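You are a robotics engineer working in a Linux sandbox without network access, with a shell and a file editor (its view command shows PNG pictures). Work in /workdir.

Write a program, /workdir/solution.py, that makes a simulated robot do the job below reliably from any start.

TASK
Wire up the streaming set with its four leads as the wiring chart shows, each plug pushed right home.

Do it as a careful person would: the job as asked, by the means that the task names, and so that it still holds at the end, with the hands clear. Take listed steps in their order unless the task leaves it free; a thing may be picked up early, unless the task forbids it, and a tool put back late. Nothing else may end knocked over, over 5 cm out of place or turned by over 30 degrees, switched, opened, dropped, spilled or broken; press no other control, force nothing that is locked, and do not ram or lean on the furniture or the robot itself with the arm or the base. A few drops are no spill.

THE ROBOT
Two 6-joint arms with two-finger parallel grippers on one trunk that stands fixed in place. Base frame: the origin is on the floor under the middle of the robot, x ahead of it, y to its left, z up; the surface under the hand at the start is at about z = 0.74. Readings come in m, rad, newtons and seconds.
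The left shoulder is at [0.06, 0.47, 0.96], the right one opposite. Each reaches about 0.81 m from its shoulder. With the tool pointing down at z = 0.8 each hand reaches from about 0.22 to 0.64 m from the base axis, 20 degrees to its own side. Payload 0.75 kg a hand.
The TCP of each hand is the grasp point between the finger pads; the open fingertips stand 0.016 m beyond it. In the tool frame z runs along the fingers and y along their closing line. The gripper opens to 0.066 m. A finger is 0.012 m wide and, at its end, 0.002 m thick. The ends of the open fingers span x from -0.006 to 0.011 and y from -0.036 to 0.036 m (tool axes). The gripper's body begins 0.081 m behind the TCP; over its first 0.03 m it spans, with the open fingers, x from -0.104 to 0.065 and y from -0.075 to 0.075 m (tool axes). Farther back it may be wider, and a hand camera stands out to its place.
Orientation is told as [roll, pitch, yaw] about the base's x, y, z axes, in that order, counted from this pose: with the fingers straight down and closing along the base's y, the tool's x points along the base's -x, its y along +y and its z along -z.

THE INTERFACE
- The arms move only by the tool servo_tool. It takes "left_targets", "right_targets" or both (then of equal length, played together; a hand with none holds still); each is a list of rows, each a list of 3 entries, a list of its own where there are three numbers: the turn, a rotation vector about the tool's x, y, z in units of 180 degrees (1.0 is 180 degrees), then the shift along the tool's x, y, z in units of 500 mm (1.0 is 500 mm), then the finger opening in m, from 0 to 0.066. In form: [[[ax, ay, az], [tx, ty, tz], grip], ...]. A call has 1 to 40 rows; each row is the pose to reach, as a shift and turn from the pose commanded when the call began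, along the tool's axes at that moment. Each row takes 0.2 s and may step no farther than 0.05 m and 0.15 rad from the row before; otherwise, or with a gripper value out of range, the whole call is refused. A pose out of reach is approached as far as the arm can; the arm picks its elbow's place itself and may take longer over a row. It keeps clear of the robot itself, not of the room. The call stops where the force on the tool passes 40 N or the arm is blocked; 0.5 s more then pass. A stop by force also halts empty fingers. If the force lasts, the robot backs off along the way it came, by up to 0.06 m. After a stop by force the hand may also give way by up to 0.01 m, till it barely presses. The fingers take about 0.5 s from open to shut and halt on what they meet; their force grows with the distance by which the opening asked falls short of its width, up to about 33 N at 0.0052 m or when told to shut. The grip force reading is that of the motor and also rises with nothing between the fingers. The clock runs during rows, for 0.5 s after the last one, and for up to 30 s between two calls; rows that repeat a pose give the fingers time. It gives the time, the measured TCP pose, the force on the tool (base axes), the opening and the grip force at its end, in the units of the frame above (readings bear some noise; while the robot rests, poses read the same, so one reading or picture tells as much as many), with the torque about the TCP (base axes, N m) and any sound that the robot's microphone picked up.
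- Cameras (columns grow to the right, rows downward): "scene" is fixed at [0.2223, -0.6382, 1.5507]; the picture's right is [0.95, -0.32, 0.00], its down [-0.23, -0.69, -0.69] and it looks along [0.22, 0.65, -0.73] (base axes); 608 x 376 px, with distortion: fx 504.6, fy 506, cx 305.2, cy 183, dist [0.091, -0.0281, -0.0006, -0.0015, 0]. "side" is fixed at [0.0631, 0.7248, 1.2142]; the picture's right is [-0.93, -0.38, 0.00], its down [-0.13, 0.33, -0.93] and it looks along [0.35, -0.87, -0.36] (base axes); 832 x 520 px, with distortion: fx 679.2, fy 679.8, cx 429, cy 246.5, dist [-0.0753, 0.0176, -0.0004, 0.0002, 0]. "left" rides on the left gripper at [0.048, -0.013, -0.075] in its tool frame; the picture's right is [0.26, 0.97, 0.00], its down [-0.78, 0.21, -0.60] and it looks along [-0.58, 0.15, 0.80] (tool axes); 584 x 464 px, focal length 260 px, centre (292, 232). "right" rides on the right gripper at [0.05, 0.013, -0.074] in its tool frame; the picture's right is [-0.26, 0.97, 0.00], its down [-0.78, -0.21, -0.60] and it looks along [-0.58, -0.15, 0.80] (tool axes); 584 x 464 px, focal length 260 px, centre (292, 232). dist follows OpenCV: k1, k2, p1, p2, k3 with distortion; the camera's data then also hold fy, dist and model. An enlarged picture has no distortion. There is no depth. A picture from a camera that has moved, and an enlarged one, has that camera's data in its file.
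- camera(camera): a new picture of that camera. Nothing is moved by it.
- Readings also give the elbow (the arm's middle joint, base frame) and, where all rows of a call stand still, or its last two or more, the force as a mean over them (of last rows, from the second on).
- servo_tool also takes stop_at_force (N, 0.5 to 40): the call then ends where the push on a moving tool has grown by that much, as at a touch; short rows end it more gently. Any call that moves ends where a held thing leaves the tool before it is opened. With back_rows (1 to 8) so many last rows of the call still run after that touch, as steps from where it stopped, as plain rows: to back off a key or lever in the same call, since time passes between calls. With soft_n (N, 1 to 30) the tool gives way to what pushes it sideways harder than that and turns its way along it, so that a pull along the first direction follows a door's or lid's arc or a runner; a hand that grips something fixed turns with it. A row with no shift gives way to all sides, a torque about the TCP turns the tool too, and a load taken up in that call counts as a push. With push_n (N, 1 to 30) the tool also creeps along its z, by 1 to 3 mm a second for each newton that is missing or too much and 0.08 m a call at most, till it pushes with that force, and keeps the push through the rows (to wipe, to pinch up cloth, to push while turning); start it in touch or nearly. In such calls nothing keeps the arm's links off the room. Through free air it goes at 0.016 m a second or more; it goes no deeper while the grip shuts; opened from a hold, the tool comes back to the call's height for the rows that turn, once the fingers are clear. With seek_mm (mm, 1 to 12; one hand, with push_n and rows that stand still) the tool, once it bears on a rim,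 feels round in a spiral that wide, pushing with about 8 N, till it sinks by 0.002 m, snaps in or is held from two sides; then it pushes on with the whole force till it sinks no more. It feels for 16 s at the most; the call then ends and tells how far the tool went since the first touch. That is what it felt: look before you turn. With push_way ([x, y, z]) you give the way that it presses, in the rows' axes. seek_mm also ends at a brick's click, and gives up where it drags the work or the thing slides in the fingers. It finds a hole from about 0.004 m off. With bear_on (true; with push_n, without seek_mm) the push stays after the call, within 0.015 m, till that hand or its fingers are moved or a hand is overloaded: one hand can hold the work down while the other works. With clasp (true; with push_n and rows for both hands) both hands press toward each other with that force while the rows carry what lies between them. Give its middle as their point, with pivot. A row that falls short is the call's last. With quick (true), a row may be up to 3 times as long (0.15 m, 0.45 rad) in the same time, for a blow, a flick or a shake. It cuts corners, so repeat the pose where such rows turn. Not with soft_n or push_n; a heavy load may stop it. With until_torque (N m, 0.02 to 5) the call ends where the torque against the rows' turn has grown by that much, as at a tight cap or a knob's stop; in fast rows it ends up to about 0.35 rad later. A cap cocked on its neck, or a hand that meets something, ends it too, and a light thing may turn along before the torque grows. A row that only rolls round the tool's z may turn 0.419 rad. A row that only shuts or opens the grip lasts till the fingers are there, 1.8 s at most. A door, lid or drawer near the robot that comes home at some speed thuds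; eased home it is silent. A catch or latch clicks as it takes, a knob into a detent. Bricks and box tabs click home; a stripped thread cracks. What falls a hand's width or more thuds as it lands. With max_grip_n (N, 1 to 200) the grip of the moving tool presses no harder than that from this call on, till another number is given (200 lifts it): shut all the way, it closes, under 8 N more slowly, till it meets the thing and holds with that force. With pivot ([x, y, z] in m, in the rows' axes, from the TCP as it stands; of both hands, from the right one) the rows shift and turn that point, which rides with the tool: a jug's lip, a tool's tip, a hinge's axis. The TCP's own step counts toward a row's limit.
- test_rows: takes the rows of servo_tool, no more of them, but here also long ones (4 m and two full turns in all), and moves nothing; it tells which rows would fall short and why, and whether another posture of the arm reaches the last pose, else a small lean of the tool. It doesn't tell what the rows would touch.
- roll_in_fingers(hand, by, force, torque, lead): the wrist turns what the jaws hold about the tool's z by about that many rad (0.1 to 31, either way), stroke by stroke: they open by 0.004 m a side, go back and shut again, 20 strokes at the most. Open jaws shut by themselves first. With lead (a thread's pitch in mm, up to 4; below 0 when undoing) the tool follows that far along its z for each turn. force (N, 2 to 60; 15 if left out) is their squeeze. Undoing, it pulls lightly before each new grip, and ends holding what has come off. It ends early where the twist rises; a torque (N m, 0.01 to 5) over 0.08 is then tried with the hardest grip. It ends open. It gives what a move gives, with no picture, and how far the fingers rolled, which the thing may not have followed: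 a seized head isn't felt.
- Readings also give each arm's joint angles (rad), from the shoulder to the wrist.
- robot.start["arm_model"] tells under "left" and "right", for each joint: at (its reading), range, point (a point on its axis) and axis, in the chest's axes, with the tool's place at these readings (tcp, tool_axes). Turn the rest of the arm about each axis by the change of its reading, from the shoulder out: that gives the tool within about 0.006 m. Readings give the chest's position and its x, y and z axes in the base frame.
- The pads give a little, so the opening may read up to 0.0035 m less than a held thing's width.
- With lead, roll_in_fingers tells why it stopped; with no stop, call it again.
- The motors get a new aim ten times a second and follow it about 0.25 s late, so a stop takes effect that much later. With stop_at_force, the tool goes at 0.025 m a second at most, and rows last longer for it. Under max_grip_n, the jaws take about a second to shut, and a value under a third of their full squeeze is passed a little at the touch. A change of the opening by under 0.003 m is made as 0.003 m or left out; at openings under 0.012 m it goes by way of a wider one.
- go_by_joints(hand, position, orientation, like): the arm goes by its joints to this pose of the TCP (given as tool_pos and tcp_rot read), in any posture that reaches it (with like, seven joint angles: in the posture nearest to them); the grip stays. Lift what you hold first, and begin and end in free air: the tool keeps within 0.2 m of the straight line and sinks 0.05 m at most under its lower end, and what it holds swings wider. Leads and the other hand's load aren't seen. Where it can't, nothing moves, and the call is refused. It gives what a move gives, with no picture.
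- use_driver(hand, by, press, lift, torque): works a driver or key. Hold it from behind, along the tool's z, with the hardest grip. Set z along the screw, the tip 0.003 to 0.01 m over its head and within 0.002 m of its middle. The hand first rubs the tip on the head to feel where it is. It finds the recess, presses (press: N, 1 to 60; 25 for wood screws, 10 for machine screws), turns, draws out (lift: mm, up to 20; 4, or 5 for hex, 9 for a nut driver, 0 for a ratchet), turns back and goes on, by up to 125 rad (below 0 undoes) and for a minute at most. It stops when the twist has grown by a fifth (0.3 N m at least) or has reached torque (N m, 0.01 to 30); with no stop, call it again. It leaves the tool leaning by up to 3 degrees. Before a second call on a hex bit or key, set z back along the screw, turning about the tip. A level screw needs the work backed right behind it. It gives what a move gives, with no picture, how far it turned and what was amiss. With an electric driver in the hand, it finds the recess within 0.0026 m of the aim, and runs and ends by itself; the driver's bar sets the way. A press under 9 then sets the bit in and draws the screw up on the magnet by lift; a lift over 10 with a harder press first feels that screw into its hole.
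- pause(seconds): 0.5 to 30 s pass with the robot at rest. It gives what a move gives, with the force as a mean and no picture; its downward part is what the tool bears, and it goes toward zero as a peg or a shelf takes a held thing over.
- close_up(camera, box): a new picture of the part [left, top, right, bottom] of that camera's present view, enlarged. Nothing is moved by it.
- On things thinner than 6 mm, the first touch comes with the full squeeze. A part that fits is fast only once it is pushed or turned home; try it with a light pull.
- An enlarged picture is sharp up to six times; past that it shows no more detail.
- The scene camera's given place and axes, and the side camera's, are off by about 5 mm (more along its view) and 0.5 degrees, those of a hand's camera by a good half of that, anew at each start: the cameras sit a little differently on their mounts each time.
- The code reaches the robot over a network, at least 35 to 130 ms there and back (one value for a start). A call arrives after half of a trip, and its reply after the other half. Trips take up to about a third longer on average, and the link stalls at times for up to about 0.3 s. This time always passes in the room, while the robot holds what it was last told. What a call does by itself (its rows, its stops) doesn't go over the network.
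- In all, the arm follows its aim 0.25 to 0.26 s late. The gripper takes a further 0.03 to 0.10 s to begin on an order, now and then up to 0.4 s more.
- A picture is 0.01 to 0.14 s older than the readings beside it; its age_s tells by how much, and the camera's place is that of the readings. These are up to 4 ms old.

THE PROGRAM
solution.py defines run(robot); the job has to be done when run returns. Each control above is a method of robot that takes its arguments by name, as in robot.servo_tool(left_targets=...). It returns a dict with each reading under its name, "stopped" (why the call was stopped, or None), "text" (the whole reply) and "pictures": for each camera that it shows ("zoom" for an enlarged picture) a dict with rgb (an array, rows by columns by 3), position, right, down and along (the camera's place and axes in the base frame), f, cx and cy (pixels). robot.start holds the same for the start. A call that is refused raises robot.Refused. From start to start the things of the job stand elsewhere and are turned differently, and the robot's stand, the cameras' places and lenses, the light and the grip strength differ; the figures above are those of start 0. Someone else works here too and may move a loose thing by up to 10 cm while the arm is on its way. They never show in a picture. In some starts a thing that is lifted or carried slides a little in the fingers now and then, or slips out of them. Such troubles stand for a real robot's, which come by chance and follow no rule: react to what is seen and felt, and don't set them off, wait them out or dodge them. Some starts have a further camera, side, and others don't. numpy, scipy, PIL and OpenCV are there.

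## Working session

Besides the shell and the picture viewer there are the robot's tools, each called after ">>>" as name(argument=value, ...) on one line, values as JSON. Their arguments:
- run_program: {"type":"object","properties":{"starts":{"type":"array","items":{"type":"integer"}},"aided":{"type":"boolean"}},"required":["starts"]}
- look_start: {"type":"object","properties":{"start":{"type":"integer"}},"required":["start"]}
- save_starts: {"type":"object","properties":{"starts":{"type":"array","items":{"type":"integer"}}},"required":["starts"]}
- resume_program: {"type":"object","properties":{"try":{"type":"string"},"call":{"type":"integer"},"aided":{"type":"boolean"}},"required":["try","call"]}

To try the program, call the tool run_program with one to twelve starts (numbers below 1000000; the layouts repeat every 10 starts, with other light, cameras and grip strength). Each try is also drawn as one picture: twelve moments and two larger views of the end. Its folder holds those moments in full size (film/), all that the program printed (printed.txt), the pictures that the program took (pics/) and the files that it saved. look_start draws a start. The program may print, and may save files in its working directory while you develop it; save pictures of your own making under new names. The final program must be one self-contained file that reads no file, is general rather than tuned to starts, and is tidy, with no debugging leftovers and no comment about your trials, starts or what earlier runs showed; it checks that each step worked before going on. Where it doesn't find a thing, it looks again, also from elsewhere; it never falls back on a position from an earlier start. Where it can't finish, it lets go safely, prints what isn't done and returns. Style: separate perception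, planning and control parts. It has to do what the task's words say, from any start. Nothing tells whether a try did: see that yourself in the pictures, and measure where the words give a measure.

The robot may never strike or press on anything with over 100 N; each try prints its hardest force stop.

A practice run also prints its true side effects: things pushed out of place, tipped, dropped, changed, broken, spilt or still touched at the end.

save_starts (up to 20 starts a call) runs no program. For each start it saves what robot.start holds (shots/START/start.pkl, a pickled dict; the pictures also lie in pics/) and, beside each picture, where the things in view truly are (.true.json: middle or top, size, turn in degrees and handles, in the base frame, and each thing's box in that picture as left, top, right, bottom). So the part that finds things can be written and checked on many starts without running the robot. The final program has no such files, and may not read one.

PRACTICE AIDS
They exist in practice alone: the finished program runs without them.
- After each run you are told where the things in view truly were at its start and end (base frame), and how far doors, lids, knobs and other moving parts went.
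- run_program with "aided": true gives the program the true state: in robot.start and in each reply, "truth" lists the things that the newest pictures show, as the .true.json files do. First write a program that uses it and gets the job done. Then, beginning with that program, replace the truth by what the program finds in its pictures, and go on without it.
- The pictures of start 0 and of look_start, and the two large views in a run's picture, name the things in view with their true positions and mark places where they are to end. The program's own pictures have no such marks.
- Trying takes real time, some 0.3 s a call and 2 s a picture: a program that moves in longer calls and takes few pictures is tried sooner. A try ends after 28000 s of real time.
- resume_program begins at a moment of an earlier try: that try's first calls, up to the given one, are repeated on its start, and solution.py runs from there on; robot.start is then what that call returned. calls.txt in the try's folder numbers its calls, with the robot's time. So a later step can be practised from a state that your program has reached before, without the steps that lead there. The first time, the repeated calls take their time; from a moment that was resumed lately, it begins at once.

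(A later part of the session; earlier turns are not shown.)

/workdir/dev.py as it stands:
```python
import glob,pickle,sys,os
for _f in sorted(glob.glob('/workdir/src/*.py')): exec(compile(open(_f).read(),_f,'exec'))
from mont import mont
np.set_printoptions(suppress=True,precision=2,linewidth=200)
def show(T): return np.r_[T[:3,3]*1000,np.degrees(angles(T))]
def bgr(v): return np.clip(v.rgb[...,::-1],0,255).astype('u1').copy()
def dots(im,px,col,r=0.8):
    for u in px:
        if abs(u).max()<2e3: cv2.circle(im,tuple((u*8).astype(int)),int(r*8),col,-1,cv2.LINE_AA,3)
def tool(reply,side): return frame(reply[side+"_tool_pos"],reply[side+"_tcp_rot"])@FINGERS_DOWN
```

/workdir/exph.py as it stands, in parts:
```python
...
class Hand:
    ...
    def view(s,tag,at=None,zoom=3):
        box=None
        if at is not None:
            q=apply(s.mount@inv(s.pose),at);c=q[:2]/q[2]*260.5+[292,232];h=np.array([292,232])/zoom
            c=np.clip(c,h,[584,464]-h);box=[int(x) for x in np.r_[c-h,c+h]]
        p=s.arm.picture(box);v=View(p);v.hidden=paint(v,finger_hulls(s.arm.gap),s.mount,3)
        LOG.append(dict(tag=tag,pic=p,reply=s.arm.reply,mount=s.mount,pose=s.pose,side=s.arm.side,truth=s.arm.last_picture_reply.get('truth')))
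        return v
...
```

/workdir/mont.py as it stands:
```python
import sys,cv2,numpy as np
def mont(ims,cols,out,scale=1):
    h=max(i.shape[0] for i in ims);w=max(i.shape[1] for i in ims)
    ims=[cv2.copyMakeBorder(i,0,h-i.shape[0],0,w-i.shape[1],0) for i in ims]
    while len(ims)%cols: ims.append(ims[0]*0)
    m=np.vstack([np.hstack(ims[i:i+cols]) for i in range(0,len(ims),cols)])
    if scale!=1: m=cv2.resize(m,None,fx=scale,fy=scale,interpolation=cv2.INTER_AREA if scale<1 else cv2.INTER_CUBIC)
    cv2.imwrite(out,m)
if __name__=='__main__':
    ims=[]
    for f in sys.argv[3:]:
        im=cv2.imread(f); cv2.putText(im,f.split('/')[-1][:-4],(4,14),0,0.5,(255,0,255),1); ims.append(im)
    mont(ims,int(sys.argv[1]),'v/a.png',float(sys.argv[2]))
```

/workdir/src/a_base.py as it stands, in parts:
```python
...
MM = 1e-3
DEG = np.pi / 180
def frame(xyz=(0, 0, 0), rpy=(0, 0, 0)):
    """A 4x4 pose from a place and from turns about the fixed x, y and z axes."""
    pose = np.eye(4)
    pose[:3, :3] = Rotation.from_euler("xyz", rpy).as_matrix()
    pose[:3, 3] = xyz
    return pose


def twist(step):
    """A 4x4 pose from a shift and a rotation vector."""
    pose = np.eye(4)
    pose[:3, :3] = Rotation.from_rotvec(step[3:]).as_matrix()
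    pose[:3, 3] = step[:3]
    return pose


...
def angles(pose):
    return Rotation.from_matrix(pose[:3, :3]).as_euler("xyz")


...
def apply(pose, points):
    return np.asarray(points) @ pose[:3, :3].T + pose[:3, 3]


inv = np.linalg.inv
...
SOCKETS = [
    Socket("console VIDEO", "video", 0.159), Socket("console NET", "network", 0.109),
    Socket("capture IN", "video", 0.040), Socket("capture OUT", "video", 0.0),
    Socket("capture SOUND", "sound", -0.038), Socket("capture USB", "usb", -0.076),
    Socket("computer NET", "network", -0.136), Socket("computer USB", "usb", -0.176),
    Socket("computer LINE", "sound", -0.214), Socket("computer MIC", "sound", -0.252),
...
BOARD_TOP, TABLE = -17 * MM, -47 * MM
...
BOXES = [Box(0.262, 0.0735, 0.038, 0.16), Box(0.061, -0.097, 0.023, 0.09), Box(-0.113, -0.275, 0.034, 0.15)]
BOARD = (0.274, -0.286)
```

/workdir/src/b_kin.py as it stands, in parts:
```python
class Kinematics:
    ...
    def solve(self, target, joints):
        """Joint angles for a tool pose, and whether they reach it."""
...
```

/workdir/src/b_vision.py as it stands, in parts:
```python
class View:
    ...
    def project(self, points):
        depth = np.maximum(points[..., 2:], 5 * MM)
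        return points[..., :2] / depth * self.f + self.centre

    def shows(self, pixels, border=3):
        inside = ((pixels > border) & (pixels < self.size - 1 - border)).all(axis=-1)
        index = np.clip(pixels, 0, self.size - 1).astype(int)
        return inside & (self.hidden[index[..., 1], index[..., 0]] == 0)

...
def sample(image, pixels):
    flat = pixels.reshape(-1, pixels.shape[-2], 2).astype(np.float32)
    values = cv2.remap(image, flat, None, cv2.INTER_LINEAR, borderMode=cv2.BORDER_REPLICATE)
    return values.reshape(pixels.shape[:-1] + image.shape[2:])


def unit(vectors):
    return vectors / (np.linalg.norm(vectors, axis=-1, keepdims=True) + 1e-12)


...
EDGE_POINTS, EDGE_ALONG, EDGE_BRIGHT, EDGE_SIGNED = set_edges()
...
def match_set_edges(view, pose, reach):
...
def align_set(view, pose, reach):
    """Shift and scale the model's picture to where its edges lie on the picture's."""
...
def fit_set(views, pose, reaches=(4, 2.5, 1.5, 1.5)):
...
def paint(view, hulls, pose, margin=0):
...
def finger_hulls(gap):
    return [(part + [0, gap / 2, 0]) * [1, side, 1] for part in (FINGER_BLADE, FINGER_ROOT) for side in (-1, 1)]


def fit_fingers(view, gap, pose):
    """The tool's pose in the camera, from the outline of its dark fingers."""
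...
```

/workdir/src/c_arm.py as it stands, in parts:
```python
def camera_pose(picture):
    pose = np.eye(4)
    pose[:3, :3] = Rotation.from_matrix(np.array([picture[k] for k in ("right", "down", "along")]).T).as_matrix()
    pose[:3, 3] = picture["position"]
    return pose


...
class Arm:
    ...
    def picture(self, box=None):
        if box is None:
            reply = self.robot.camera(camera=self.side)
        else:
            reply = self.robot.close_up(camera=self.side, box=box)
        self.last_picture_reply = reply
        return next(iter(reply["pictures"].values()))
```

>>> run_program(starts=[20,21,22], aided=true)

```text
start 20: the program crashed; ended at 0 s after 1 calls; force stops 0; side effects: none; picture: runs/009_start20/film.png
truly, at the start (base frame, m): video lead middle [0.271, 0.126, 0.743]; video plug middle [0.389, 0.165, 0.745], turned -85.0 degrees; video plug middle [0.394, 0.109, 0.745], turned -85.0 degrees; network lead middle [0.326, 0.031, 0.743]; network plug middle [0.452, 0.03, 0.746], turned -104.0 degrees; network plug middle [0.438, -0.025, 0.746], turned -104.0 degrees; sound lead middle [0.303, -0.119, 0.745]; sound plug middle [0.408, -0.071, 0.745], turned -84.0 degrees; sound plug middle [0.436, -0.112, 0.745], turned -79.0 degrees; usb lead middle [0.299, -0.157, 0.743]; usb plug middle [0.424, -0.178, 0.745], turned -108.0 degrees; usb plug middle [0.396, -0.226, 0.745], turned -110.0 degrees; worn stick module middle [0.405, -0.39, 0.757], turned -90.0 degrees; game cartridge middle [0.325, 0.365, 0.748], turned -6.0 degrees; portable drive middle [0.455, 0.365, 0.748], turned 5.0 degrees; new stick module middle [0.439, -0.52, 0.775], turned -89.0 degrees
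truly, at the end (base frame, m): video lead middle [0.271, 0.126, 0.743]; video plug middle [0.389, 0.165, 0.745], turned -85.0 degrees; video plug middle [0.394, 0.109, 0.745], turned -85.0 degrees; network lead middle [0.326, 0.031, 0.743]; network plug middle [0.452, 0.03, 0.746], turned -104.0 degrees; network plug middle [0.438, -0.025, 0.746], turned -104.0 degrees; sound lead middle [0.303, -0.119, 0.745]; sound plug middle [0.408, -0.071, 0.745], turned -84.0 degrees; sound plug middle [0.436, -0.112, 0.745], turned -79.0 degrees; usb lead middle [0.299, -0.157, 0.743]; usb plug middle [0.424, -0.178, 0.745], turned -108.0 degrees; usb plug middle [0.396, -0.226, 0.745], turned -110.0 degrees; worn stick module middle [0.405, -0.39, 0.757], turned -90.0 degrees; game cartridge middle [0.325, 0.365, 0.748], turned -6.0 degrees; portable drive middle [0.455, 0.365, 0.748], turned 5.0 degrees; new stick module middle [0.439, -0.52, 0.775], turned -89.0 degrees
Traceback (most recent call last):
  File "solution.py", line 480, in run
    arms['right'].move(pose(-1,0.33,0.30,1.0,0,0),stride=0.04)
    ~~~~~~~~~~~~~~~~~~^^^^^^^^^^^^^^^^^^^^^^^^^^^^^^^^^^^^^^^^
  File "solution.py", line 460, in move
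    return self.play([between(start, end, min((i + 1) / count, 1)) for i in range(count + rest)], **options)
           ~~~~~~~~~^^^^^^^^^^^^^^^^^^^^^^^^^^^^^^^^^^^^^^^^^^^^^^^^^^^^^^^^^^^^^^^^^^^^^^^^^^^^^^^^^^^^^^^^
  File "solution.py", line 442, in play
    self.reply = self.robot.servo_tool(**{self.side + "_targets": rows}, **options)
                 ~~~~~~~~~~~~~~~~~~~~~^^^^^^^^^^^^^^^^^^^^^^^^^^^^^^^^^^^^^^^^^^^^^
Refused: 0.0661 is not a number from 0 to 0.066

start 21: the program ran to its end; ended at 102 s after 123 calls; force stops 0; side effects: none; picture: runs/009_start21/film.png
truly, at the start (base frame, m): video lead middle [0.27, 0.018, 0.743]; video plug middle [0.379, 0.077, 0.745], turned -75.0 degrees; video plug middle [0.394, 0.023, 0.745], turned -75.0 degrees; network lead middle [0.268, -0.067, 0.743]; network plug middle [0.387, -0.027, 0.746], turned -84.0 degrees; network plug middle [0.393, -0.083, 0.746], turned -84.0 degrees; sound lead middle [0.326, -0.29, 0.743]; sound plug middle [0.408, -0.194, 0.745], turned -53.0 degrees; sound plug middle [0.442, -0.239, 0.745], turned -53.0 degrees; usb lead middle [0.326, -0.406, 0.743]; usb plug middle [0.427, -0.336, 0.745], turned -68.0 degrees; usb plug middle [0.448, -0.388, 0.745], turned -68.0 degrees; worn stick module middle [0.405, -0.49, 0.757], turned -90.0 degrees; game cartridge middle [0.325, 0.265, 0.748], turned -6.0 degrees; portable drive middle [0.455, 0.265, 0.748], turned 5.0 degrees; left lock ring middle [0.439, -0.62, 0.774], turned -90.0 degrees
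truly, at the end (base frame, m): video lead middle [0.27, 0.018, 0.743]; video plug middle [0.379, 0.077, 0.745], turned -75.0 degrees; video plug middle [0.394, 0.023, 0.745], turned -75.0 degrees; network lead middle [0.268, -0.067, 0.743]; network plug middle [0.387, -0.027, 0.746], turned -84.0 degrees; network plug middle [0.393, -0.083, 0.746], turned -84.0 degrees; sound lead middle [0.326, -0.29, 0.743]; sound plug middle [0.408, -0.194, 0.745], turned -53.0 degrees; sound plug middle [0.442, -0.239, 0.745], turned -53.0 degrees; usb lead middle [0.326, -0.406, 0.743]; usb plug middle [0.427, -0.336, 0.745], turned -68.0 degrees; usb plug middle [0.448, -0.388, 0.745], turned -68.0 degrees; game cartridge middle [0.325, 0.265, 0.748], turned -6.0 degrees; brown postal box right front ear middle [0.288, 0.369, 0.741], turned to -0.0 degrees (shut 90.0, open 0.0); brown postal box right side middle [0.378, 0.369, 0.741], turned to 0.0 degrees (shut 90.0, open 0.0); portable drive middle [0.455, 0.265, 0.748], turned 5.0 degrees
truly, parts that move: brown postal box right side turns from 90 (shut) to 0 (open) degrees: 0 at the start, 0 to 0 on the way, 0 at the end; brown postal box right front ear turns from 90 (shut) to 0 (open) degrees: -0 at the start, -0 to -0 on the way, -0 at the end; brown postal box right back ear turns from 90 (shut) to 0 (open) degrees: 0 at the start, 0 to 0 on the way, 0 at the end

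start 22: the program ran to its end; ended at 114 s after 123 calls; force stops 0; side effects: none; picture: runs/009_start22/film.png
truly, at the start (base frame, m): video lead middle [0.314, 0.286, 0.743]; video plug middle [0.436, 0.306, 0.745], turned -94.0 degrees; video plug middle [0.432, 0.25, 0.745], turned -94.0 degrees; network lead middle [0.294, 0.12, 0.743]; network plug middle [0.419, 0.113, 0.746], turned -106.0 degrees; network plug middle [0.404, 0.059, 0.746], turned -106.0 degrees; sound lead middle [0.269, -0.06, 0.743]; sound plug middle [0.39, -0.024, 0.745], turned -87.0 degrees; sound plug middle [0.394, -0.08, 0.745], turned -87.0 degrees; usb lead middle [0.269, -0.182, 0.743]; usb plug middle [0.385, -0.139, 0.745], turned -83.0 degrees; usb plug middle [0.392, -0.195, 0.745], turned -83.0 degrees; worn stick module middle [0.405, -0.34, 0.757], turned -90.0 degrees; game cartridge middle [0.325, 0.415, 0.748], turned -6.0 degrees; portable drive middle [0.455, 0.415, 0.748], turned 5.0 degrees; new stick module middle [0.439, -0.47, 0.775], turned -89.0 degrees
truly, at the end (base frame, m): video lead middle [0.314, 0.286, 0.743]; video plug middle [0.436, 0.306, 0.745], turned -94.0 degrees; video plug middle [0.432, 0.25, 0.745], turned -94.0 degrees; network lead middle [0.294, 0.12, 0.743]; network plug middle [0.419, 0.113, 0.746], turned -106.0 degrees; network plug middle [0.404, 0.059, 0.746], turned -106.0 degrees; sound lead middle [0.269, -0.06, 0.743]; sound plug middle [0.39, -0.024, 0.745], turned -87.0 degrees; sound plug middle [0.394, -0.08, 0.745], turned -87.0 degrees; usb lead middle [0.269, -0.182, 0.743]; usb plug middle [0.385, -0.139, 0.745], turned -83.0 degrees; usb plug middle [0.392, -0.195, 0.745],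 turned -83.0 degrees; worn stick module middle [0.405, -0.34, 0.757], turned -90.0 degrees; game cartridge middle [0.325, 0.415, 0.748], turned -6.0 degrees; portable drive middle [0.455, 0.415, 0.748], turned 5.0 degrees; new stick module middle [0.439, -0.47, 0.775], turned -89.0 degrees
truly, parts that move: brown postal box right side turns from 90 (shut) to 0 (open) degrees: 0 at the start, 0 to 0 on the way, 0 at the end; brown postal box right front ear turns from 90 (shut) to 0 (open) degrees: -0 at the start, -0 to -0 on the way, -0 at the end
```

```bash
ls /workdir/runs
```

```text
002_start0
003_start0
004_start0
005_start0
006_start0
007_start0
008_start0
009_start20
009_start21
009_start22
```

```bash
cd /workdir; cat > t8.py <<'E'
from dev import *
ims=[]
for r in('21','22'):
    st,L=pickle.load(open(f'runs/009_start{r}/out.pkl','rb'))
    for i in(0,1,30,31,9,26):
        im=bgr(View(L[i]['pic']))[::-1,::-1].copy();cv2.putText(im,L[i]['tag'],(4,14),0,.5,(0,255,255),1);ims.append(im)
mont(ims,3,'v/a.png',1)
E
python t8.py
```

```text
(no output)
```

View /workdir/v/a.png

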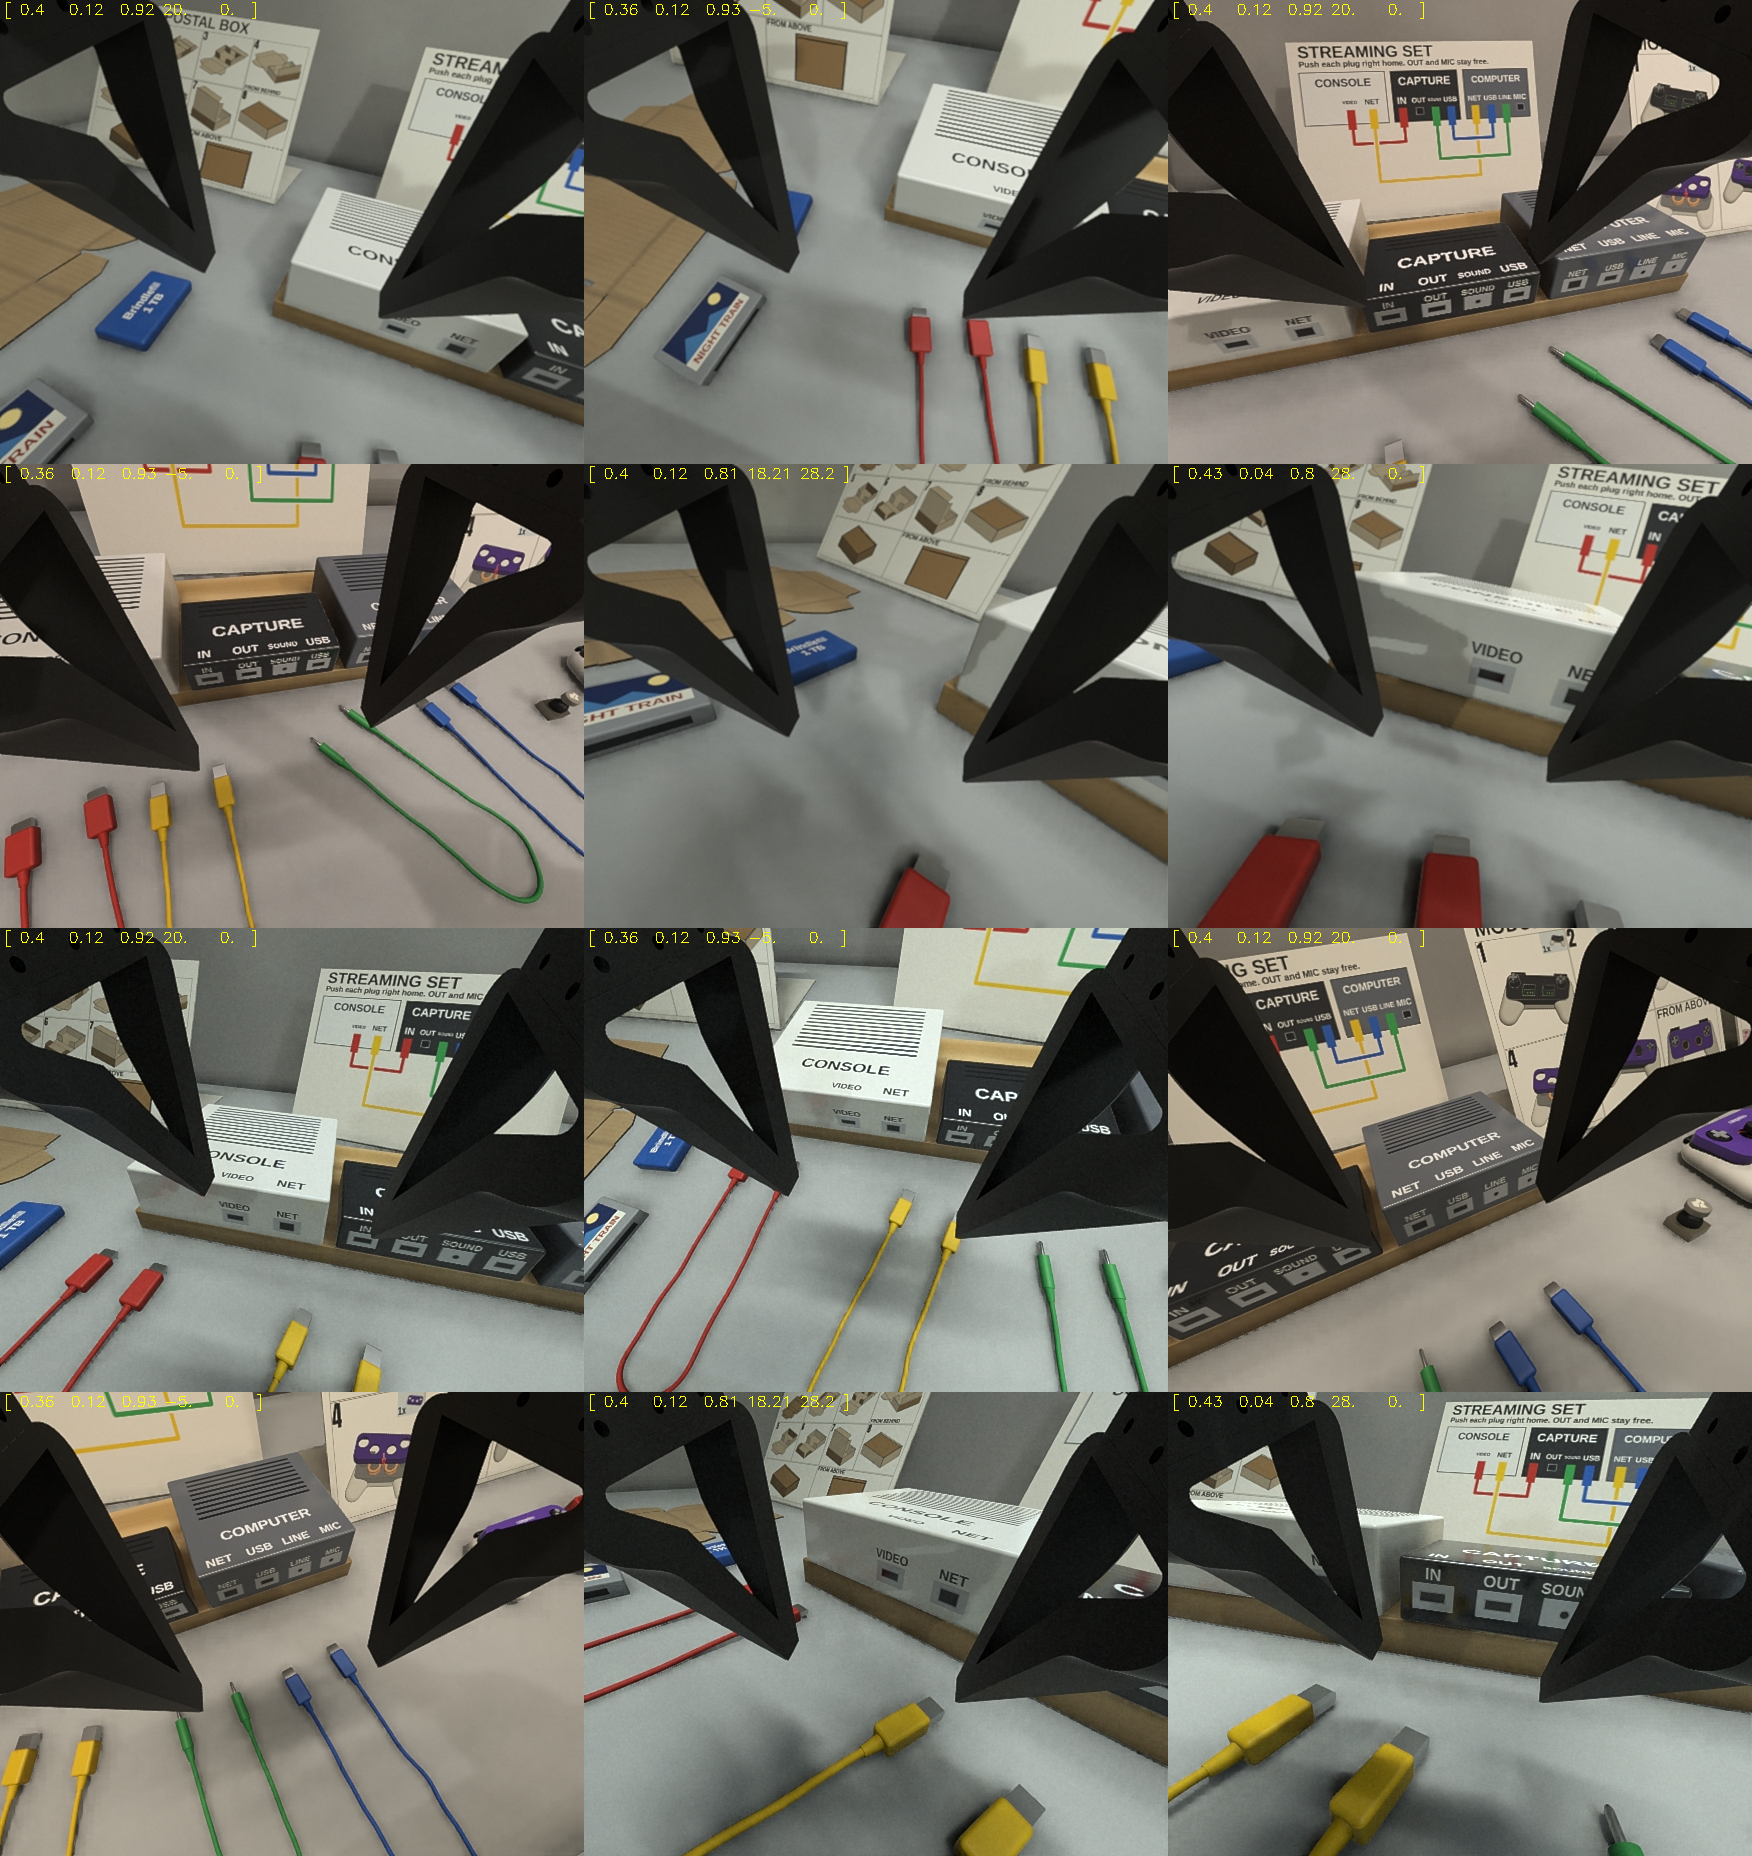

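```bash
cd /workdir; cat > src/b_wsearch.py <<'E'


def set_surface():
    """Points on the set and on the table before it, with their rough brightness and whether they are wood."""
    rows = []

    def patch(xs, ys, zs, shade, wood=0):
        rows.extend([x, y, z, np.log(shade), wood] for x in xs for y in ys for z in zs)

    for box, front, top in zip(BOXES, (0.55, 0.15, 0.3), (0.85, 0.18, 0.4)):
        ys = np.linspace(box.right + 4 * MM, box.left - 4 * MM, 16)
        patch([0], ys, [BOARD_TOP + 4 * MM, box.top - 3 * MM], front)
        patch([4 * MM, box.depth - 6 * MM], ys, [box.top], top)
    for socket in SOCKETS:
        front = next(s for box, s in zip(BOXES, (0.55, 0.15, 0.3)) if box.right < socket.y < box.left)
        patch([0], socket.y + MM * np.array([-10, 10]), MM * np.array([-5, 0, 5]), 0.45)
        patch([0], socket.y + MM * np.array([-19, 19]), MM * np.array([-5, 0, 5]), front)
        patch([0], socket.y + MM * np.array([-1, 1]), MM * np.array([-0.5, 0.5]), 0.15)
    ys = np.linspace(BOARD[1] + 4 * MM, BOARD[0] - 4 * MM, 45)
    patch([0], ys, [BOARD_TOP - 5 * MM, TABLE + 5 * MM], 0.3, 1)
    patch([-7 * MM, -20 * MM], ys, [TABLE], 0.6)
    patch(MM * np.array([0, 10, 20]), [BOARD[0] + 0.03, BOARD[0] + 0.04, BOARD[1] - 0.03, BOARD[1] - 0.04], [TABLE], 0.6)
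    rows = np.array(rows)
    return rows[:, :3], rows[:, 3:]


SURFACE_POINTS, SURFACE_LOOKS = set_surface()


def search_set(view, guess, spread):
    """The set's pose in the camera at which its light, dark and wooden parts best fit the picture."""
    smooth = cv2.GaussianBlur(view.rgb, (0, 0), 1.2)
    warmth = (smooth[..., 0] - smooth[..., 2]) / (smooth.sum(axis=2) + 60)
    layers = np.dstack([np.log(smooth.mean(axis=2) + 15), warmth, view.hidden == 0]).astype(np.float32)
    layers[[0, -1], :, 2] = layers[:, [0, -1], 2] = 0

    def score(steps):
        turns = guess[:3, :3] @ Rotation.from_rotvec(steps[:, 3:]).as_matrix()
        points = SURFACE_POINTS @ turns.transpose(0, 2, 1) + apply(guess, steps[:, :3])[:, None]
        values = sample(layers, view.project(points))
        shown = values[..., 2:]
        count = shown.sum(axis=1, keepdims=True) + 1
        a, b = ((v - (v * shown).sum(axis=1, keepdims=True) / count) * shown for v in (values[..., :2], SURFACE_LOOKS))
        likeness = (a * b).sum(axis=1) / np.sqrt((a * a).sum(axis=1) * (b * b).sum(axis=1) + 1e-3)
        return likeness.mean(axis=1) * (count[:, 0, 0] / len(SURFACE_POINTS)) ** 0.15

    random = np.random.default_rng(0)
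    steps = random.normal(size=(4000, 6)) * spread
    scores = np.concatenate([score(part) for part in np.array_split(steps, 8)])
    for size in np.geomspace(1, 0.05, 24):
        best = np.argsort(-scores)[:int(10 + 90 * size)]
        steps, scores = steps[best], scores[best]
        young = steps[random.integers(len(steps), size=400)]
        young = young + random.normal(size=young.shape) * size * np.array([0.01] * 3 + [2 * DEG] * 3)
        young = np.clip(young, -3 * np.array(spread), 3 * np.array(spread))
        steps, scores = np.r_[steps, young], np.r_[scores, score(young)]
    return guess @ twist(steps[scores.argmax()]), scores.max()
E
cat > t9.py <<'E'
from dev import *
import time
out={};ims=[]
for r in('21','22'):
    st,L=pickle.load(open(f'runs/009_start{r}/out.pkl','rb'))
    for side,i0 in(('left',0),('right',30)):
        e=L[i0];T=tool(e['reply'],side);m0=inv(camera_pose(e['pic']))@T
        ff=fit_fingers(View(e['pic']),e['reply'][side+'_finger_gap'],m0);m=ff.pose;print('fingers',ff.share,show(inv(m0)@m))
        for i in range(i0,i0+4):
            e=L[i];v=View(e['pic']);v.hidden=paint(v,finger_hulls(0.066),m,3);cam=m@inv(tool(e['reply'],side))
            t=time.time();P,sc=search_set(v,cam@frame((0.49,0,0.787)),[.02,.08,.015,3*DEG,3*DEG,4*DEG]);t=time.time()-t
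            f=fit_set([v],P);print(r,side,i,round(sc,2),round(t,1),show(inv(cam)@P),round(f.share,2),f.count,show(inv(cam)@f.pose))
            if i-i0<2:
                im=bgr(v);px=v.project(apply(f.pose,EDGE_POINTS));dots(im,px[v.shows(px)],(255,0,255));ims.append(im[::-1,::-1].copy())
        out[r,side]=m
pickle.dump(out,open('mounts.pkl','wb'))
mont(ims,3,'v/a.png',1)
E
python t9.py
```

```text
fingers 0.8986928104575164 [ 6.68 -0.08  1.02  0.1   0.68  0.23]
21 left 0 0.84 1.1 [ 492.48 -119.93  777.34    0.63   -2.65   -4.65] 0.78 187 [ 491.87 -118.36  777.98    2.96   -3.87   -2.72]
21 left 1 0.74 1.1 [ 499.55 -126.95  765.48    0.91   -1.42   -4.12] 0.72 56 [ 484.62 -121.83  782.18    1.92   -2.78   -4.16]
21 left 2 0.48 1.1 [ 470.85 -123.02  756.94   -0.68    5.53  -11.48] 0.0 0 [ 470.85 -123.02  756.94   -0.68    5.53  -11.48]
21 left 3 0.83 1.1 [ 498.21 -122.45  781.81    0.44   -3.     -4.17] 0.65 127 [ 495.22 -122.17  784.63    2.23   -3.05   -3.19]
fingers 0.7906976744186046 [ 0.51  3.15  1.12 -0.18  0.42 -0.26]
21 right 30 0.92 1.0 [ 493.31 -113.7   787.5     2.95   -1.17   -2.21] 0.8 493 [ 490.88 -113.58  789.63    3.36   -2.33   -1.83]
21 right 31 0.83 0.9 [ 500.71 -114.89  784.97    1.64   -1.32   -3.21] 0.9 249 [ 495.67 -114.85  790.43    3.01   -3.11   -2.33]
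21 right 32 0.81 1.0 [ 506.7  -116.24  794.76    2.07   -2.18   -3.17] 0.84 246 [ 503.58 -116.5   798.04    2.95   -3.59   -2.6 ]
21 right 33 0.85 1.0 [ 494.18 -114.43  780.31    2.49   -1.97   -2.1 ] 0.85 240 [ 490.16 -113.87  784.41    2.54   -3.32   -2.14]
fingers 0.7647058823529411 [ 2.07  0.76  4.47 -0.04  0.55  0.1 ]
22 left 0 0.91 1.0 [502.38  24.65 792.16  -1.96  -1.61   2.98] 0.82 346 [500.03  25.88 794.26  -2.25  -1.6    2.92]
22 left 1 0.84 1.0 [504.18  32.33 792.35  -4.95  -1.88   0.36] 0.77 182 [501.63  31.73 794.73  -2.15  -1.66   2.43]
22 left 2 0.78 1.0 [543.8   26.43 753.3   -0.63   3.36   3.26] 0.7 77 [522.8   29.55 778.56  -0.64   2.19   3.34]
22 left 3 0.85 1.0 [501.22  30.96 787.54  -1.2   -1.52   2.98] 0.89 274 [497.42  30.37 791.36  -0.99  -2.11   3.14]
fingers 0.7401315789473685 [ 5.17  1.81  1.45 -0.13  0.43  0.03]
22 right 30 0.78 1.0 [486.52  16.43 791.17  -3.52  -4.14   9.78] 0.41 167 [487.1   16.44 789.55  -4.61  -6.04   9.01]
22 right 31 0.79 1.0 [490.1   37.64 789.23  -1.87  -5.51   8.96] 0.84 234 [490.09  38.98 787.59  -2.97  -7.54   8.4 ]
22 right 32 0.7 1.0 [478.35  56.03 762.5   -4.24  -0.49   8.38] 0.36 35 [476.62  53.6  766.02  -3.97  -2.58   8.52]
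22 right 33 0.84 1.0 [506.97  40.94 791.9   -2.66  -5.57   6.86] 0.87 309 [503.68  40.93 794.57  -2.47  -7.36   7.19]
```

View /workdir/v/a.png

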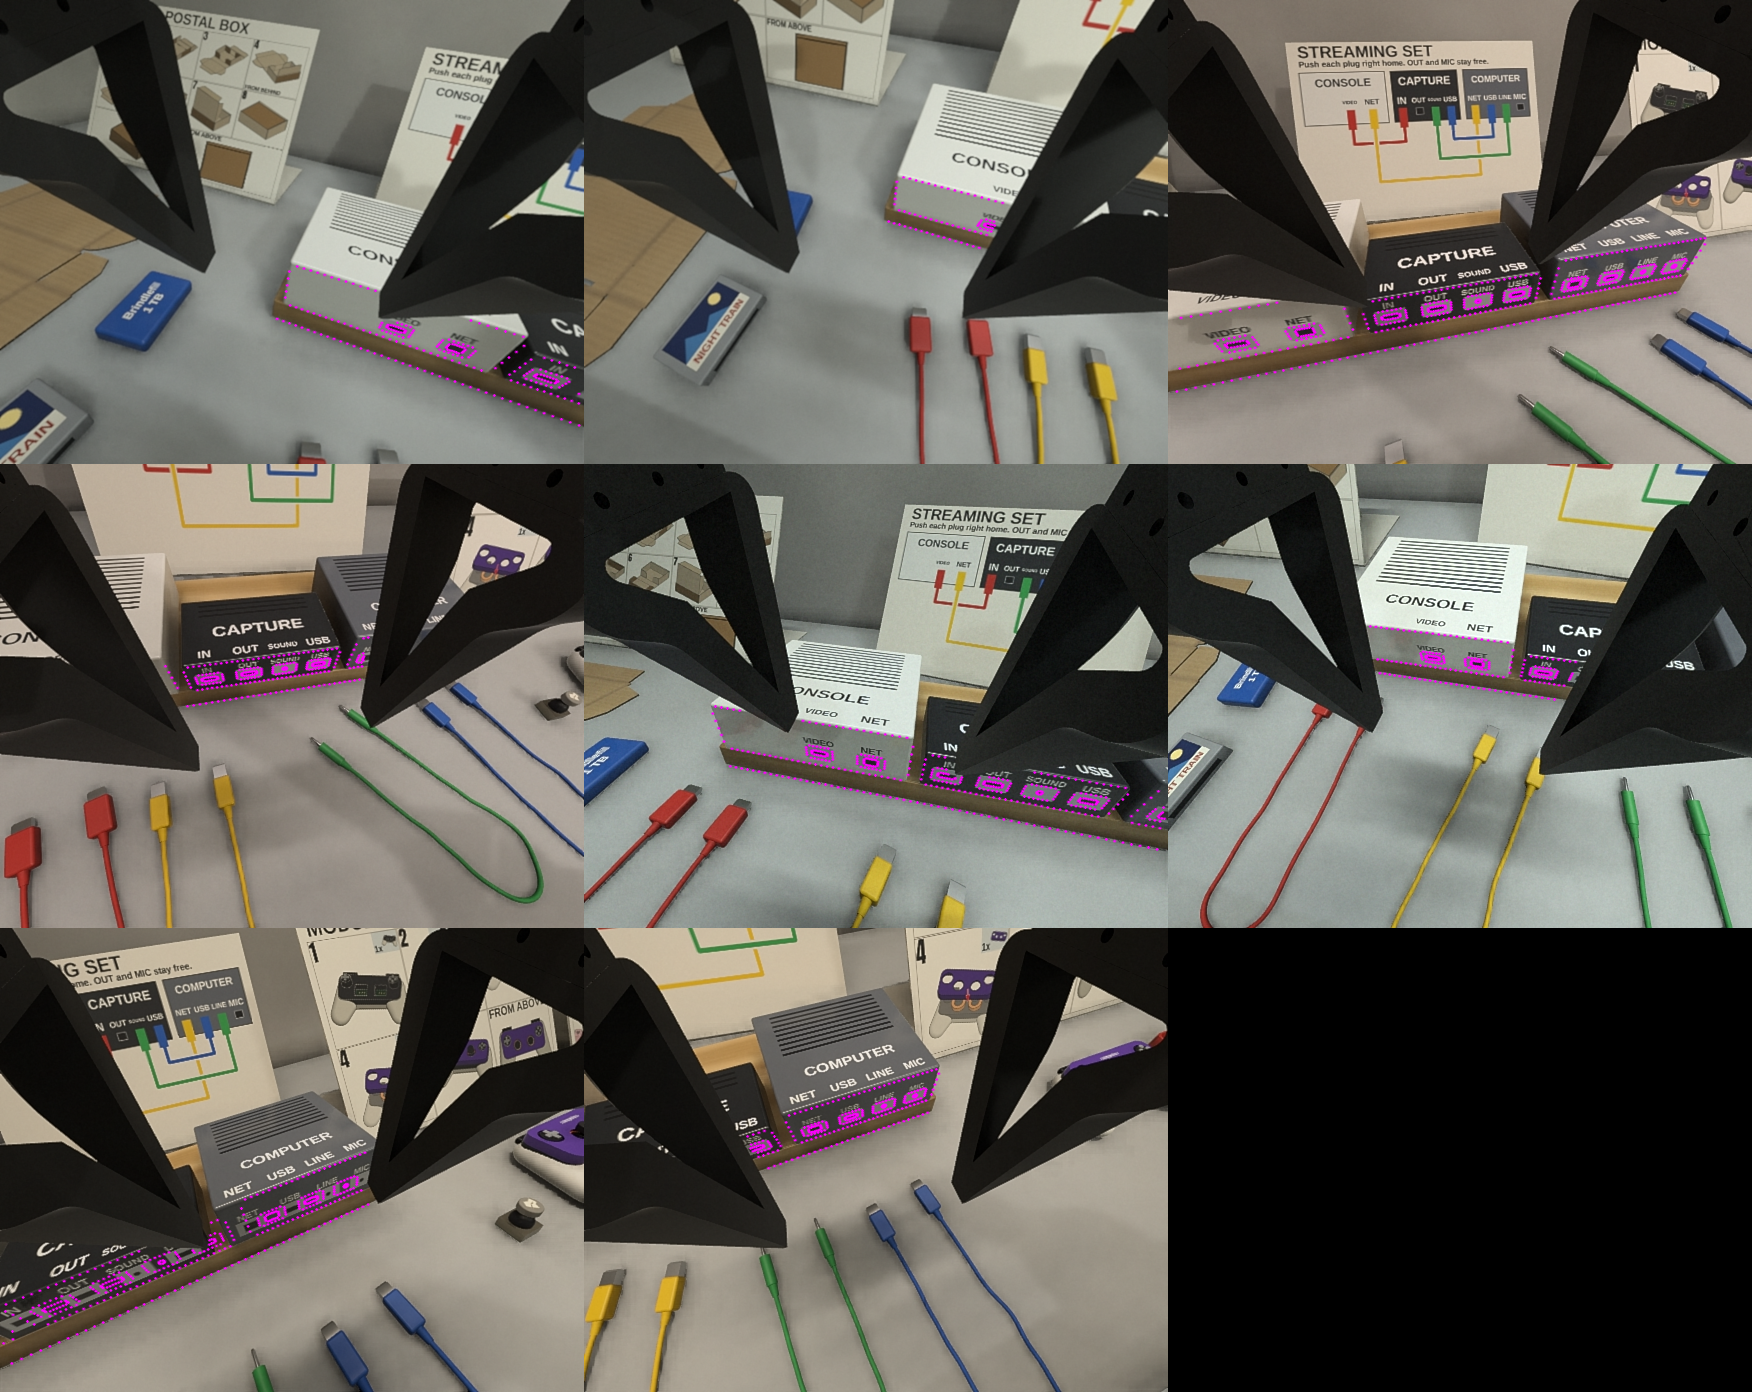

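```bash
cd /workdir; cat > ba3.py <<'E'
from dev import *
import time
mounts=pickle.load(open('mounts.pkl','rb'));D=[]
for r in('21','22'):
    st,L=pickle.load(open(f'runs/009_start{r}/out.pkl','rb'))
    for side,i0 in(('left',0),('right',30)):
        m=mounts[r,side];ref=None
        for i in [i0+3]+list(range(i0,i0+3))+list(range(i0+4,i0+30)):
            e=L[i];v=View(e['pic']);v.hidden=paint(v,finger_hulls(0.066),m,3);T=tool(e['reply'],side);cam=m@inv(T)
            if ref is None:
                P,sc=search_set(v,cam@frame((0.49,0,0.787)),[.02,.08,.015,3*DEG,3*DEG,4*DEG]);f=fit_set([v],P)
                S=inv(cam)@f.pose;S0=frame(S[:3,3],(0,0,angles(S)[2]));H=inv(f.pose)@m;N=inv(S0)@T
                ref=(H[:3,3]-N[:3,3],H[:3,:3]@N[:3,:3].T)
            else:
                H=inv(S0)@T;H[:3,3]+=ref[0];H[:3,:3]=ref[1]@H[:3,:3]
                P,sc=search_set(v,m@inv(H),[.008,.008,.008,1.5*DEG,1.5*DEG,1.5*DEG])
                fs=[fit_set([v],p,(6,4,2.5,1.5,1.5)) for p in(P,align_set(v,P,0.015),align_set(v,m@inv(H),0.02))];f=max(fs,key=lambda f:f.count)
            print(r,side,i,round(f.share,2),f.count,end=' | ')
            if f.share>0.55 and f.count>70: D.append(dict(run=r,side=side,i=i,pose=f.pose,T=T,q=np.array(e['reply'][side+'_joint angles']),m=m,pic=e['pic'],lead=e['lead'],truth=e['truth']))
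        print()
pickle.dump(D,open('ba3.pkl','wb'));print(len(D))
E
time python ba3.py
```

```text
21 left 3 0.65 127 | 21 left 0 0.78 187 | 21 left 1 0.73 57 | 21 left 2 0.0 0 | 21 left 4 0.0 0 | 21 left 5 0.93 50 | 21 left 6 1.0 82 | 21 left 7 0.87 185 | 21 left 8 0.75 80 | 21 left 9 0.91 30 | 21 left 10 0.89 173 | 21 left 11 0.73 168 | 21 left 12 0.95 21 | 21 left 13 0.93 53 | 21 left 14 1.0 27 | 21 left 15 0.89 34 | 21 left 16 0.89 85 | 21 left 17 0.9 55 | 21 left 18 0.95 56 | 21 left 19 0.85 128 | 21 left 20 1.0 29 | 21 left 21 0.87 165 | 21 left 22 0.86 161 | 21 left 23 0.89 101 | 21 left 24 0.0 0 | 21 left 25 0.82 37 | 21 left 26 0.82 104 | 21 left 27 0.75 119 | 21 left 28 0.82 101 | 21 left 29 0.87 45 | 
21 right 33 0.85 240 | 21 right 30 0.81 499 | 21 right 31 0.89 249 | 21 right 32 0.87 257 | 21 right 34 0.8 265 | 21 right 35 0.87 218 | 21 right 36 0.78 236 | 21 right 37 0.87 192 | 21 right 38 0.82 164 | 21 right 39 0.87 289 | 21 right 40 0.89 406 | 21 right 41 0.8 211 | 21 right 42 0.8 268 | 21 right 43 0.67 168 | 21 right 44 0.78 191 | 21 right 45 0.86 208 | 21 right 46 0.93 364 | 21 right 47 0.83 276 | 21 right 48 0.79 224 | 21 right 49 0.8 234 | 21 right 50 0.82 179 | 21 right 51 0.75 213 | 21 right 52 0.85 262 | 21 right 53 0.85 266 | 21 right 54 0.75 155 | 21 right 55 0.72 199 | 21 right 56 0.77 183 | 21 right 57 0.83 197 | 21 right 58 0.77 172 | 21 right 59 0.74 201 | 
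22 left 3 0.89 274 | 22 left 0 0.82 349 | 22 left 1 0.78 185 | 22 left 2 0.76 83 | 22 left 4 0.91 103 | 22 left 5 0.88 219 | 22 left 6 0.74 136 | 22 left 7 0.81 227 | 22 left 8 0.82 242 | 22 left 9 0.84 156 | 22 left 10 0.79 210 | 22 left 11 0.83 234 | 22 left 12 0.87 76 | 22 left 13 0.89 177 | 22 left 14 0.83 131 | 22 left 15 0.91 127 | 22 left 16 0.81 230 | 22 left 17 0.93 206 | 22 left 18 0.86 168 | 22 left 19 0.92 251 | 22 left 20 0.91 162 | 22 left 21 0.82 219 | 22 left 22 0.83 210 | 22 left 23 0.92 245 | 22 left 24 0.77 84 | 22 left 25 0.72 112 | 22 left 26 0.74 151 | 22 left 27 0.71 150 | 22 left 28 0.78 152 | 22 left 29 0.76 118 | 
22 right 33 0.87 309 | 22 right 30 0.83 353 | 22 right 31 0.84 235 | 22 right 32 0.7 77 | 22 right 34 0.89 202 | 22 right 35 0.75 265 | 22 right 36 0.86 254 | 22 right 37 0.78 98 | 22 right 38 0.77 210 | 22 right 39 0.84 196 | 22 right 40 0.83 237 | 22 right 41 0.83 208 | 22 right 42 0.87 198 | 22 right 43 0.83 160 | 22 right 44 0.85 285 | 22 right 45 0.73 54 | 22 right 46 0.85 205 | 22 right 47 0.85 187 | 22 right 48 0.83 204 | 22 right 49 0.87 179 | 22 right 50 0.73 22 | 22 right 51 0.89 173 | 22 right 52 0.83 212 | 22 right 53 0.85 240 | 22 right 54 0.78 90 | 22 right 55 0.75 149 | 22 right 56 0.74 140 | 22 right 57 0.74 142 | 22 right 58 0.77 141 | 22 right 59 0.74 149 | 
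103
real	2m41.743s
user	2m36.637s
sys	0m9.636s
```

```bash
cd /workdir; cat > ba4.py <<'E'
from dev import *
import dev,scipy.sparse as sp,scipy.sparse.linalg as sl
D=pickle.load(open('ba3.pkl','rb'))
par=dict(pw=26,ph=17,vw=15.2,vh=5.7,nw=13,nh=9.1,uw=13.3,uh=5.7,sd=4.4,bt=-17,bx=0,tz=-47,bl=274,br=-286,oz=0)
for i,b in enumerate(BOXES): par.update({f'l{i}':b.left*1e3,f'r{i}':b.right*1e3,f't{i}':b.top*1e3,f'd{i}':b.depth*1e3})
for i,s in enumerate(SOCKETS): par[f'y{i}']=s.y*1e3
def model(p):
    rows=[];tags=[]
    def line(a,b,bright,signed,count,tag):
        a,b=np.array(a,float),np.array(b,float)
        for s in (np.arange(count)+1)/(count+1): rows.append([*((a+s*(b-a))*MM),*unit(b-a),*bright,signed]);tags.append(tag)
    def rect(y,w,h,inside,tag,z0=0):
        for side in(-1,1):
            z,edge=z0+side*h/2,y+side*w/2
            line((0,y-w/2,z),(0,y+w/2,z),(0,0,-side*inside),1,6,tag+'h'+'_-+'[side+1 and 2 or 1]);line((0,edge,-h/2),(0,edge,h/2),(0,-side*inside,0),1,4,tag+'v')
    for i,s in enumerate(SOCKETS):
        y=p[f'y{i}'];b=0 if i<2 else 1 if i<6 else 2
        rect(y,p['pw'],p['ph'],-1 if i<2 else 1,f'plate{b}')
        if s.kind=='sound':
            for a in np.arange(8)*np.pi/4:
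                c,n=np.cos(a),np.sin(a);rows.append([0,(y+c*p['sd']/2)*MM,(p['oz']+n*p['sd']/2)*MM,0,-n,c,0,c,n,1]);tags.append('hole')
        else: rect(y,p[s.kind[0]+'w'],p[s.kind[0]+'h'],-1,'open'+s.kind[0],p['oz'])
    for i,above in enumerate((1,-1,0)):
        l,r,t,d=(p[k+str(i)] for k in 'lrtd')
        line((0,l,p['bt']),(0,r,p['bt']),(0,0,above or 1),abs(above),30,f'foot{i}')
        line((0,l,t),(0,r,t),(0,0,1),1,30,f'top{i}')
        line((d,l,t),(d,r,t),(0,0,1),0,20,f'back{i}')
        for y,n in((l,'l'),(r,'r')):
            line((0,y,p['bt']),(0,y,t),(0,1,0),0,5,f'side{i}{n}');line((0,y,t),(d,y,t),(0,1,0),0,12,f'topside{i}{n}')
    line((p['bx'],p['bl'],p['tz']),(p['bx'],p['br'],p['tz']),(0,0,-1),1,80,'boardfoot')
    for y in(p['bl'],p['br']): line((p['bx'],y,p['tz']),(p['bx'],y,p['bt']),(0,1,0),0,4,'boardend')
    return np.array(rows,float),np.array(tags)
for d in D:
    d['v']=View(d['pic']);d['v'].hidden=paint(d['v'],finger_hulls(0.066),d['m'],3);d['v'].rgb=None
free=[k for k in par if k not in('y0','y3','y9')]
cams=sorted({(d['run'],d['side']) for d in D});bias=np.zeros(4)
for it,reach in enumerate((6,5,4,3,2,2,1.5,1.5)):
    R,tags=model(par);dev.EDGE_POINTS,dev.EDGE_ALONG,dev.EDGE_BRIGHT,dev.EDGE_SIGNED=R[:,:3],R[:,3:6],R[:,6:9],R[:,9]>0
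    dP=np.stack([(model({**par,k:par[k]+0.01})[0][:,:3]-R[:,:3])/0.01 for k in free],-1)
    M=[match_set_edges(d['v'],d['pose'],reach) for d in D]
    for inner in range(3):
        P=model(par)[0][:,:3];n=len(free)+4;N=np.zeros((n+6*len(D),)*2);g=np.zeros(len(N));E=[];TG=[]
        for j,(d,(idx,px,ac,_)) in enumerate(zip(D,M)):
            v=d['v'];seen=apply(d['pose'],P[idx]);c=cams.index((d['run'],d['side']));sg=R[idx,9]
            err=((v.project(seen)-px)*ac).sum(1)-bias[c]*sg
            s=(np.c_[ac,-(ac*seen[:,:2]).sum(1)/seen[:,2]]*v.f/seen[:,2:])@d['pose'][:3,:3]
            B=np.zeros((len(idx),4));B[:,c]=-sg
            J=np.c_[np.einsum('ni,nik->nk',s,dP[idx]),B,s,np.cross(P[idx],s)];w=1/(1+(err/(reach/4))**2)
            ii=np.r_[np.arange(n),n+6*j+np.arange(6)];N[np.ix_(ii,ii)]+=J.T@(J*w[:,None]);g[ii]-=J.T@(err*w);E.append(err);TG.append(tags[idx])
        N+=np.diag(np.r_[np.full(n,0.01),np.tile([1,1,1,10,10,10],len(D))]);x=np.linalg.solve(N,g)
        for k,a in zip(free,x): par[k]+=a
        bias+=x[len(free):n]
        for j,d in enumerate(D): d['pose']=d['pose']@twist(x[n+6*j:n+6*j+6])
    E=np.concatenate(E);TG=np.concatenate(TG);print(it,np.median(abs(E)),bias)
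print({k:round(float(v),2) for k,v in par.items()})
print('; '.join(f"{t} {(TG==t).sum()} {np.median(E[TG==t]):.2f} {np.median(abs(E[TG==t])):.2f}" for t in sorted(set(TG))))
for d in D: d.pop('v')
pickle.dump((D,par),open('ba4.pkl','wb'))
E
time python ba4.py
```

```text
0 0.275106087952827 [0.13 0.16 0.1  0.12]
1 0.22562960027476758 [0.07 0.12 0.03 0.08]
2 0.19843978862124295 [0.06 0.09 0.01 0.05]
3 0.1775572527764473 [0.06 0.08 0.01 0.05]
4 0.1550636030438664 [0.07 0.07 0.02 0.06]
5 0.14844843682146006 [0.07 0.07 0.02 0.05]
6 0.13666683622530024 [0.08 0.07 0.02 0.05]
7 0.13247708186964824 [0.08 0.06 0.02 0.05]
{'pw': 26.09, 'ph': 17.21, 'vw': 15.41, 'vh': 5.92, 'nw': 13.23, 'nh': 9.27, 'uw': 13.55, 'uh': 5.92, 'sd': 4.3, 'bt': -17.52, 'bx': 2.7, 'tz': -46.8, 'bl': 273.48, 'br': -285.33, 'oz': -0.12, 'l0': 263.42, 'r0': 74.13, 't0': 37.46, 'd0': 171.68, 'l1': 60.79, 'r1': -97.46, 't1': 22.06, 'd1': 93.4, 'l2': -112.09, 'r2': -275.54, 't2': 33.64, 'd2': 148.74, 'y0': 159.0, 'y1': 109.03, 'y2': 39.98, 'y3': 0.0, 'y4': -38.08, 'y5': -76.12, 'y6': -136.12, 'y7': -176.11, 'y8': -213.99, 'y9': -252.0}
back0 1034 -0.05 0.11; back1 969 0.01 0.08; back2 723 0.00 0.11; boardend 162 0.03 0.11; boardfoot 3719 0.01 0.10; foot0 1134 -0.05 0.18; foot1 1295 0.09 0.39; foot2 781 -0.07 0.44; hole 681 0.01 0.14; opennh+ 470 0.01 0.08; opennh- 490 -0.03 0.10; opennv 639 -0.02 0.11; openuh+ 410 0.02 0.09; openuh- 421 -0.05 0.13; openuv 555 -0.04 0.15; openvh+ 711 -0.02 0.10; openvh- 727 -0.00 0.09; openvv 958 -0.02 0.12; plate0h+ 477 0.05 0.11; plate0h- 484 0.03 0.08; plate0v 694 -0.03 0.10; plate1h+ 948 -0.01 0.09; plate1h- 1041 0.02 0.06; plate1v 1325 0.01 0.08; plate2h+ 601 0.00 0.10; plate2h- 652 0.01 0.05; plate2v 843 -0.03 0.09; side0l 67 0.91 0.93; side0r 216 0.09 0.53; side1l 207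 -0.01 0.40; side1r 193 -0.26 0.65; side2l 174 0.32 0.43; side2r 67 -0.80 0.80; top0 1023 0.03 0.25; top1 1117 -0.04 0.29; top2 695 -0.06 0.37; topside0l 340 -0.11 0.20; topside0r 609 0.08 0.28; topside1l 473 0.11 0.62; topside1r 398 0.09 0.30; topside2l 428 -0.08 0.31; topside2r 223 0.15 0.22
real	0m3.901s
user	0m5.044s
sys	0m0.309s
```

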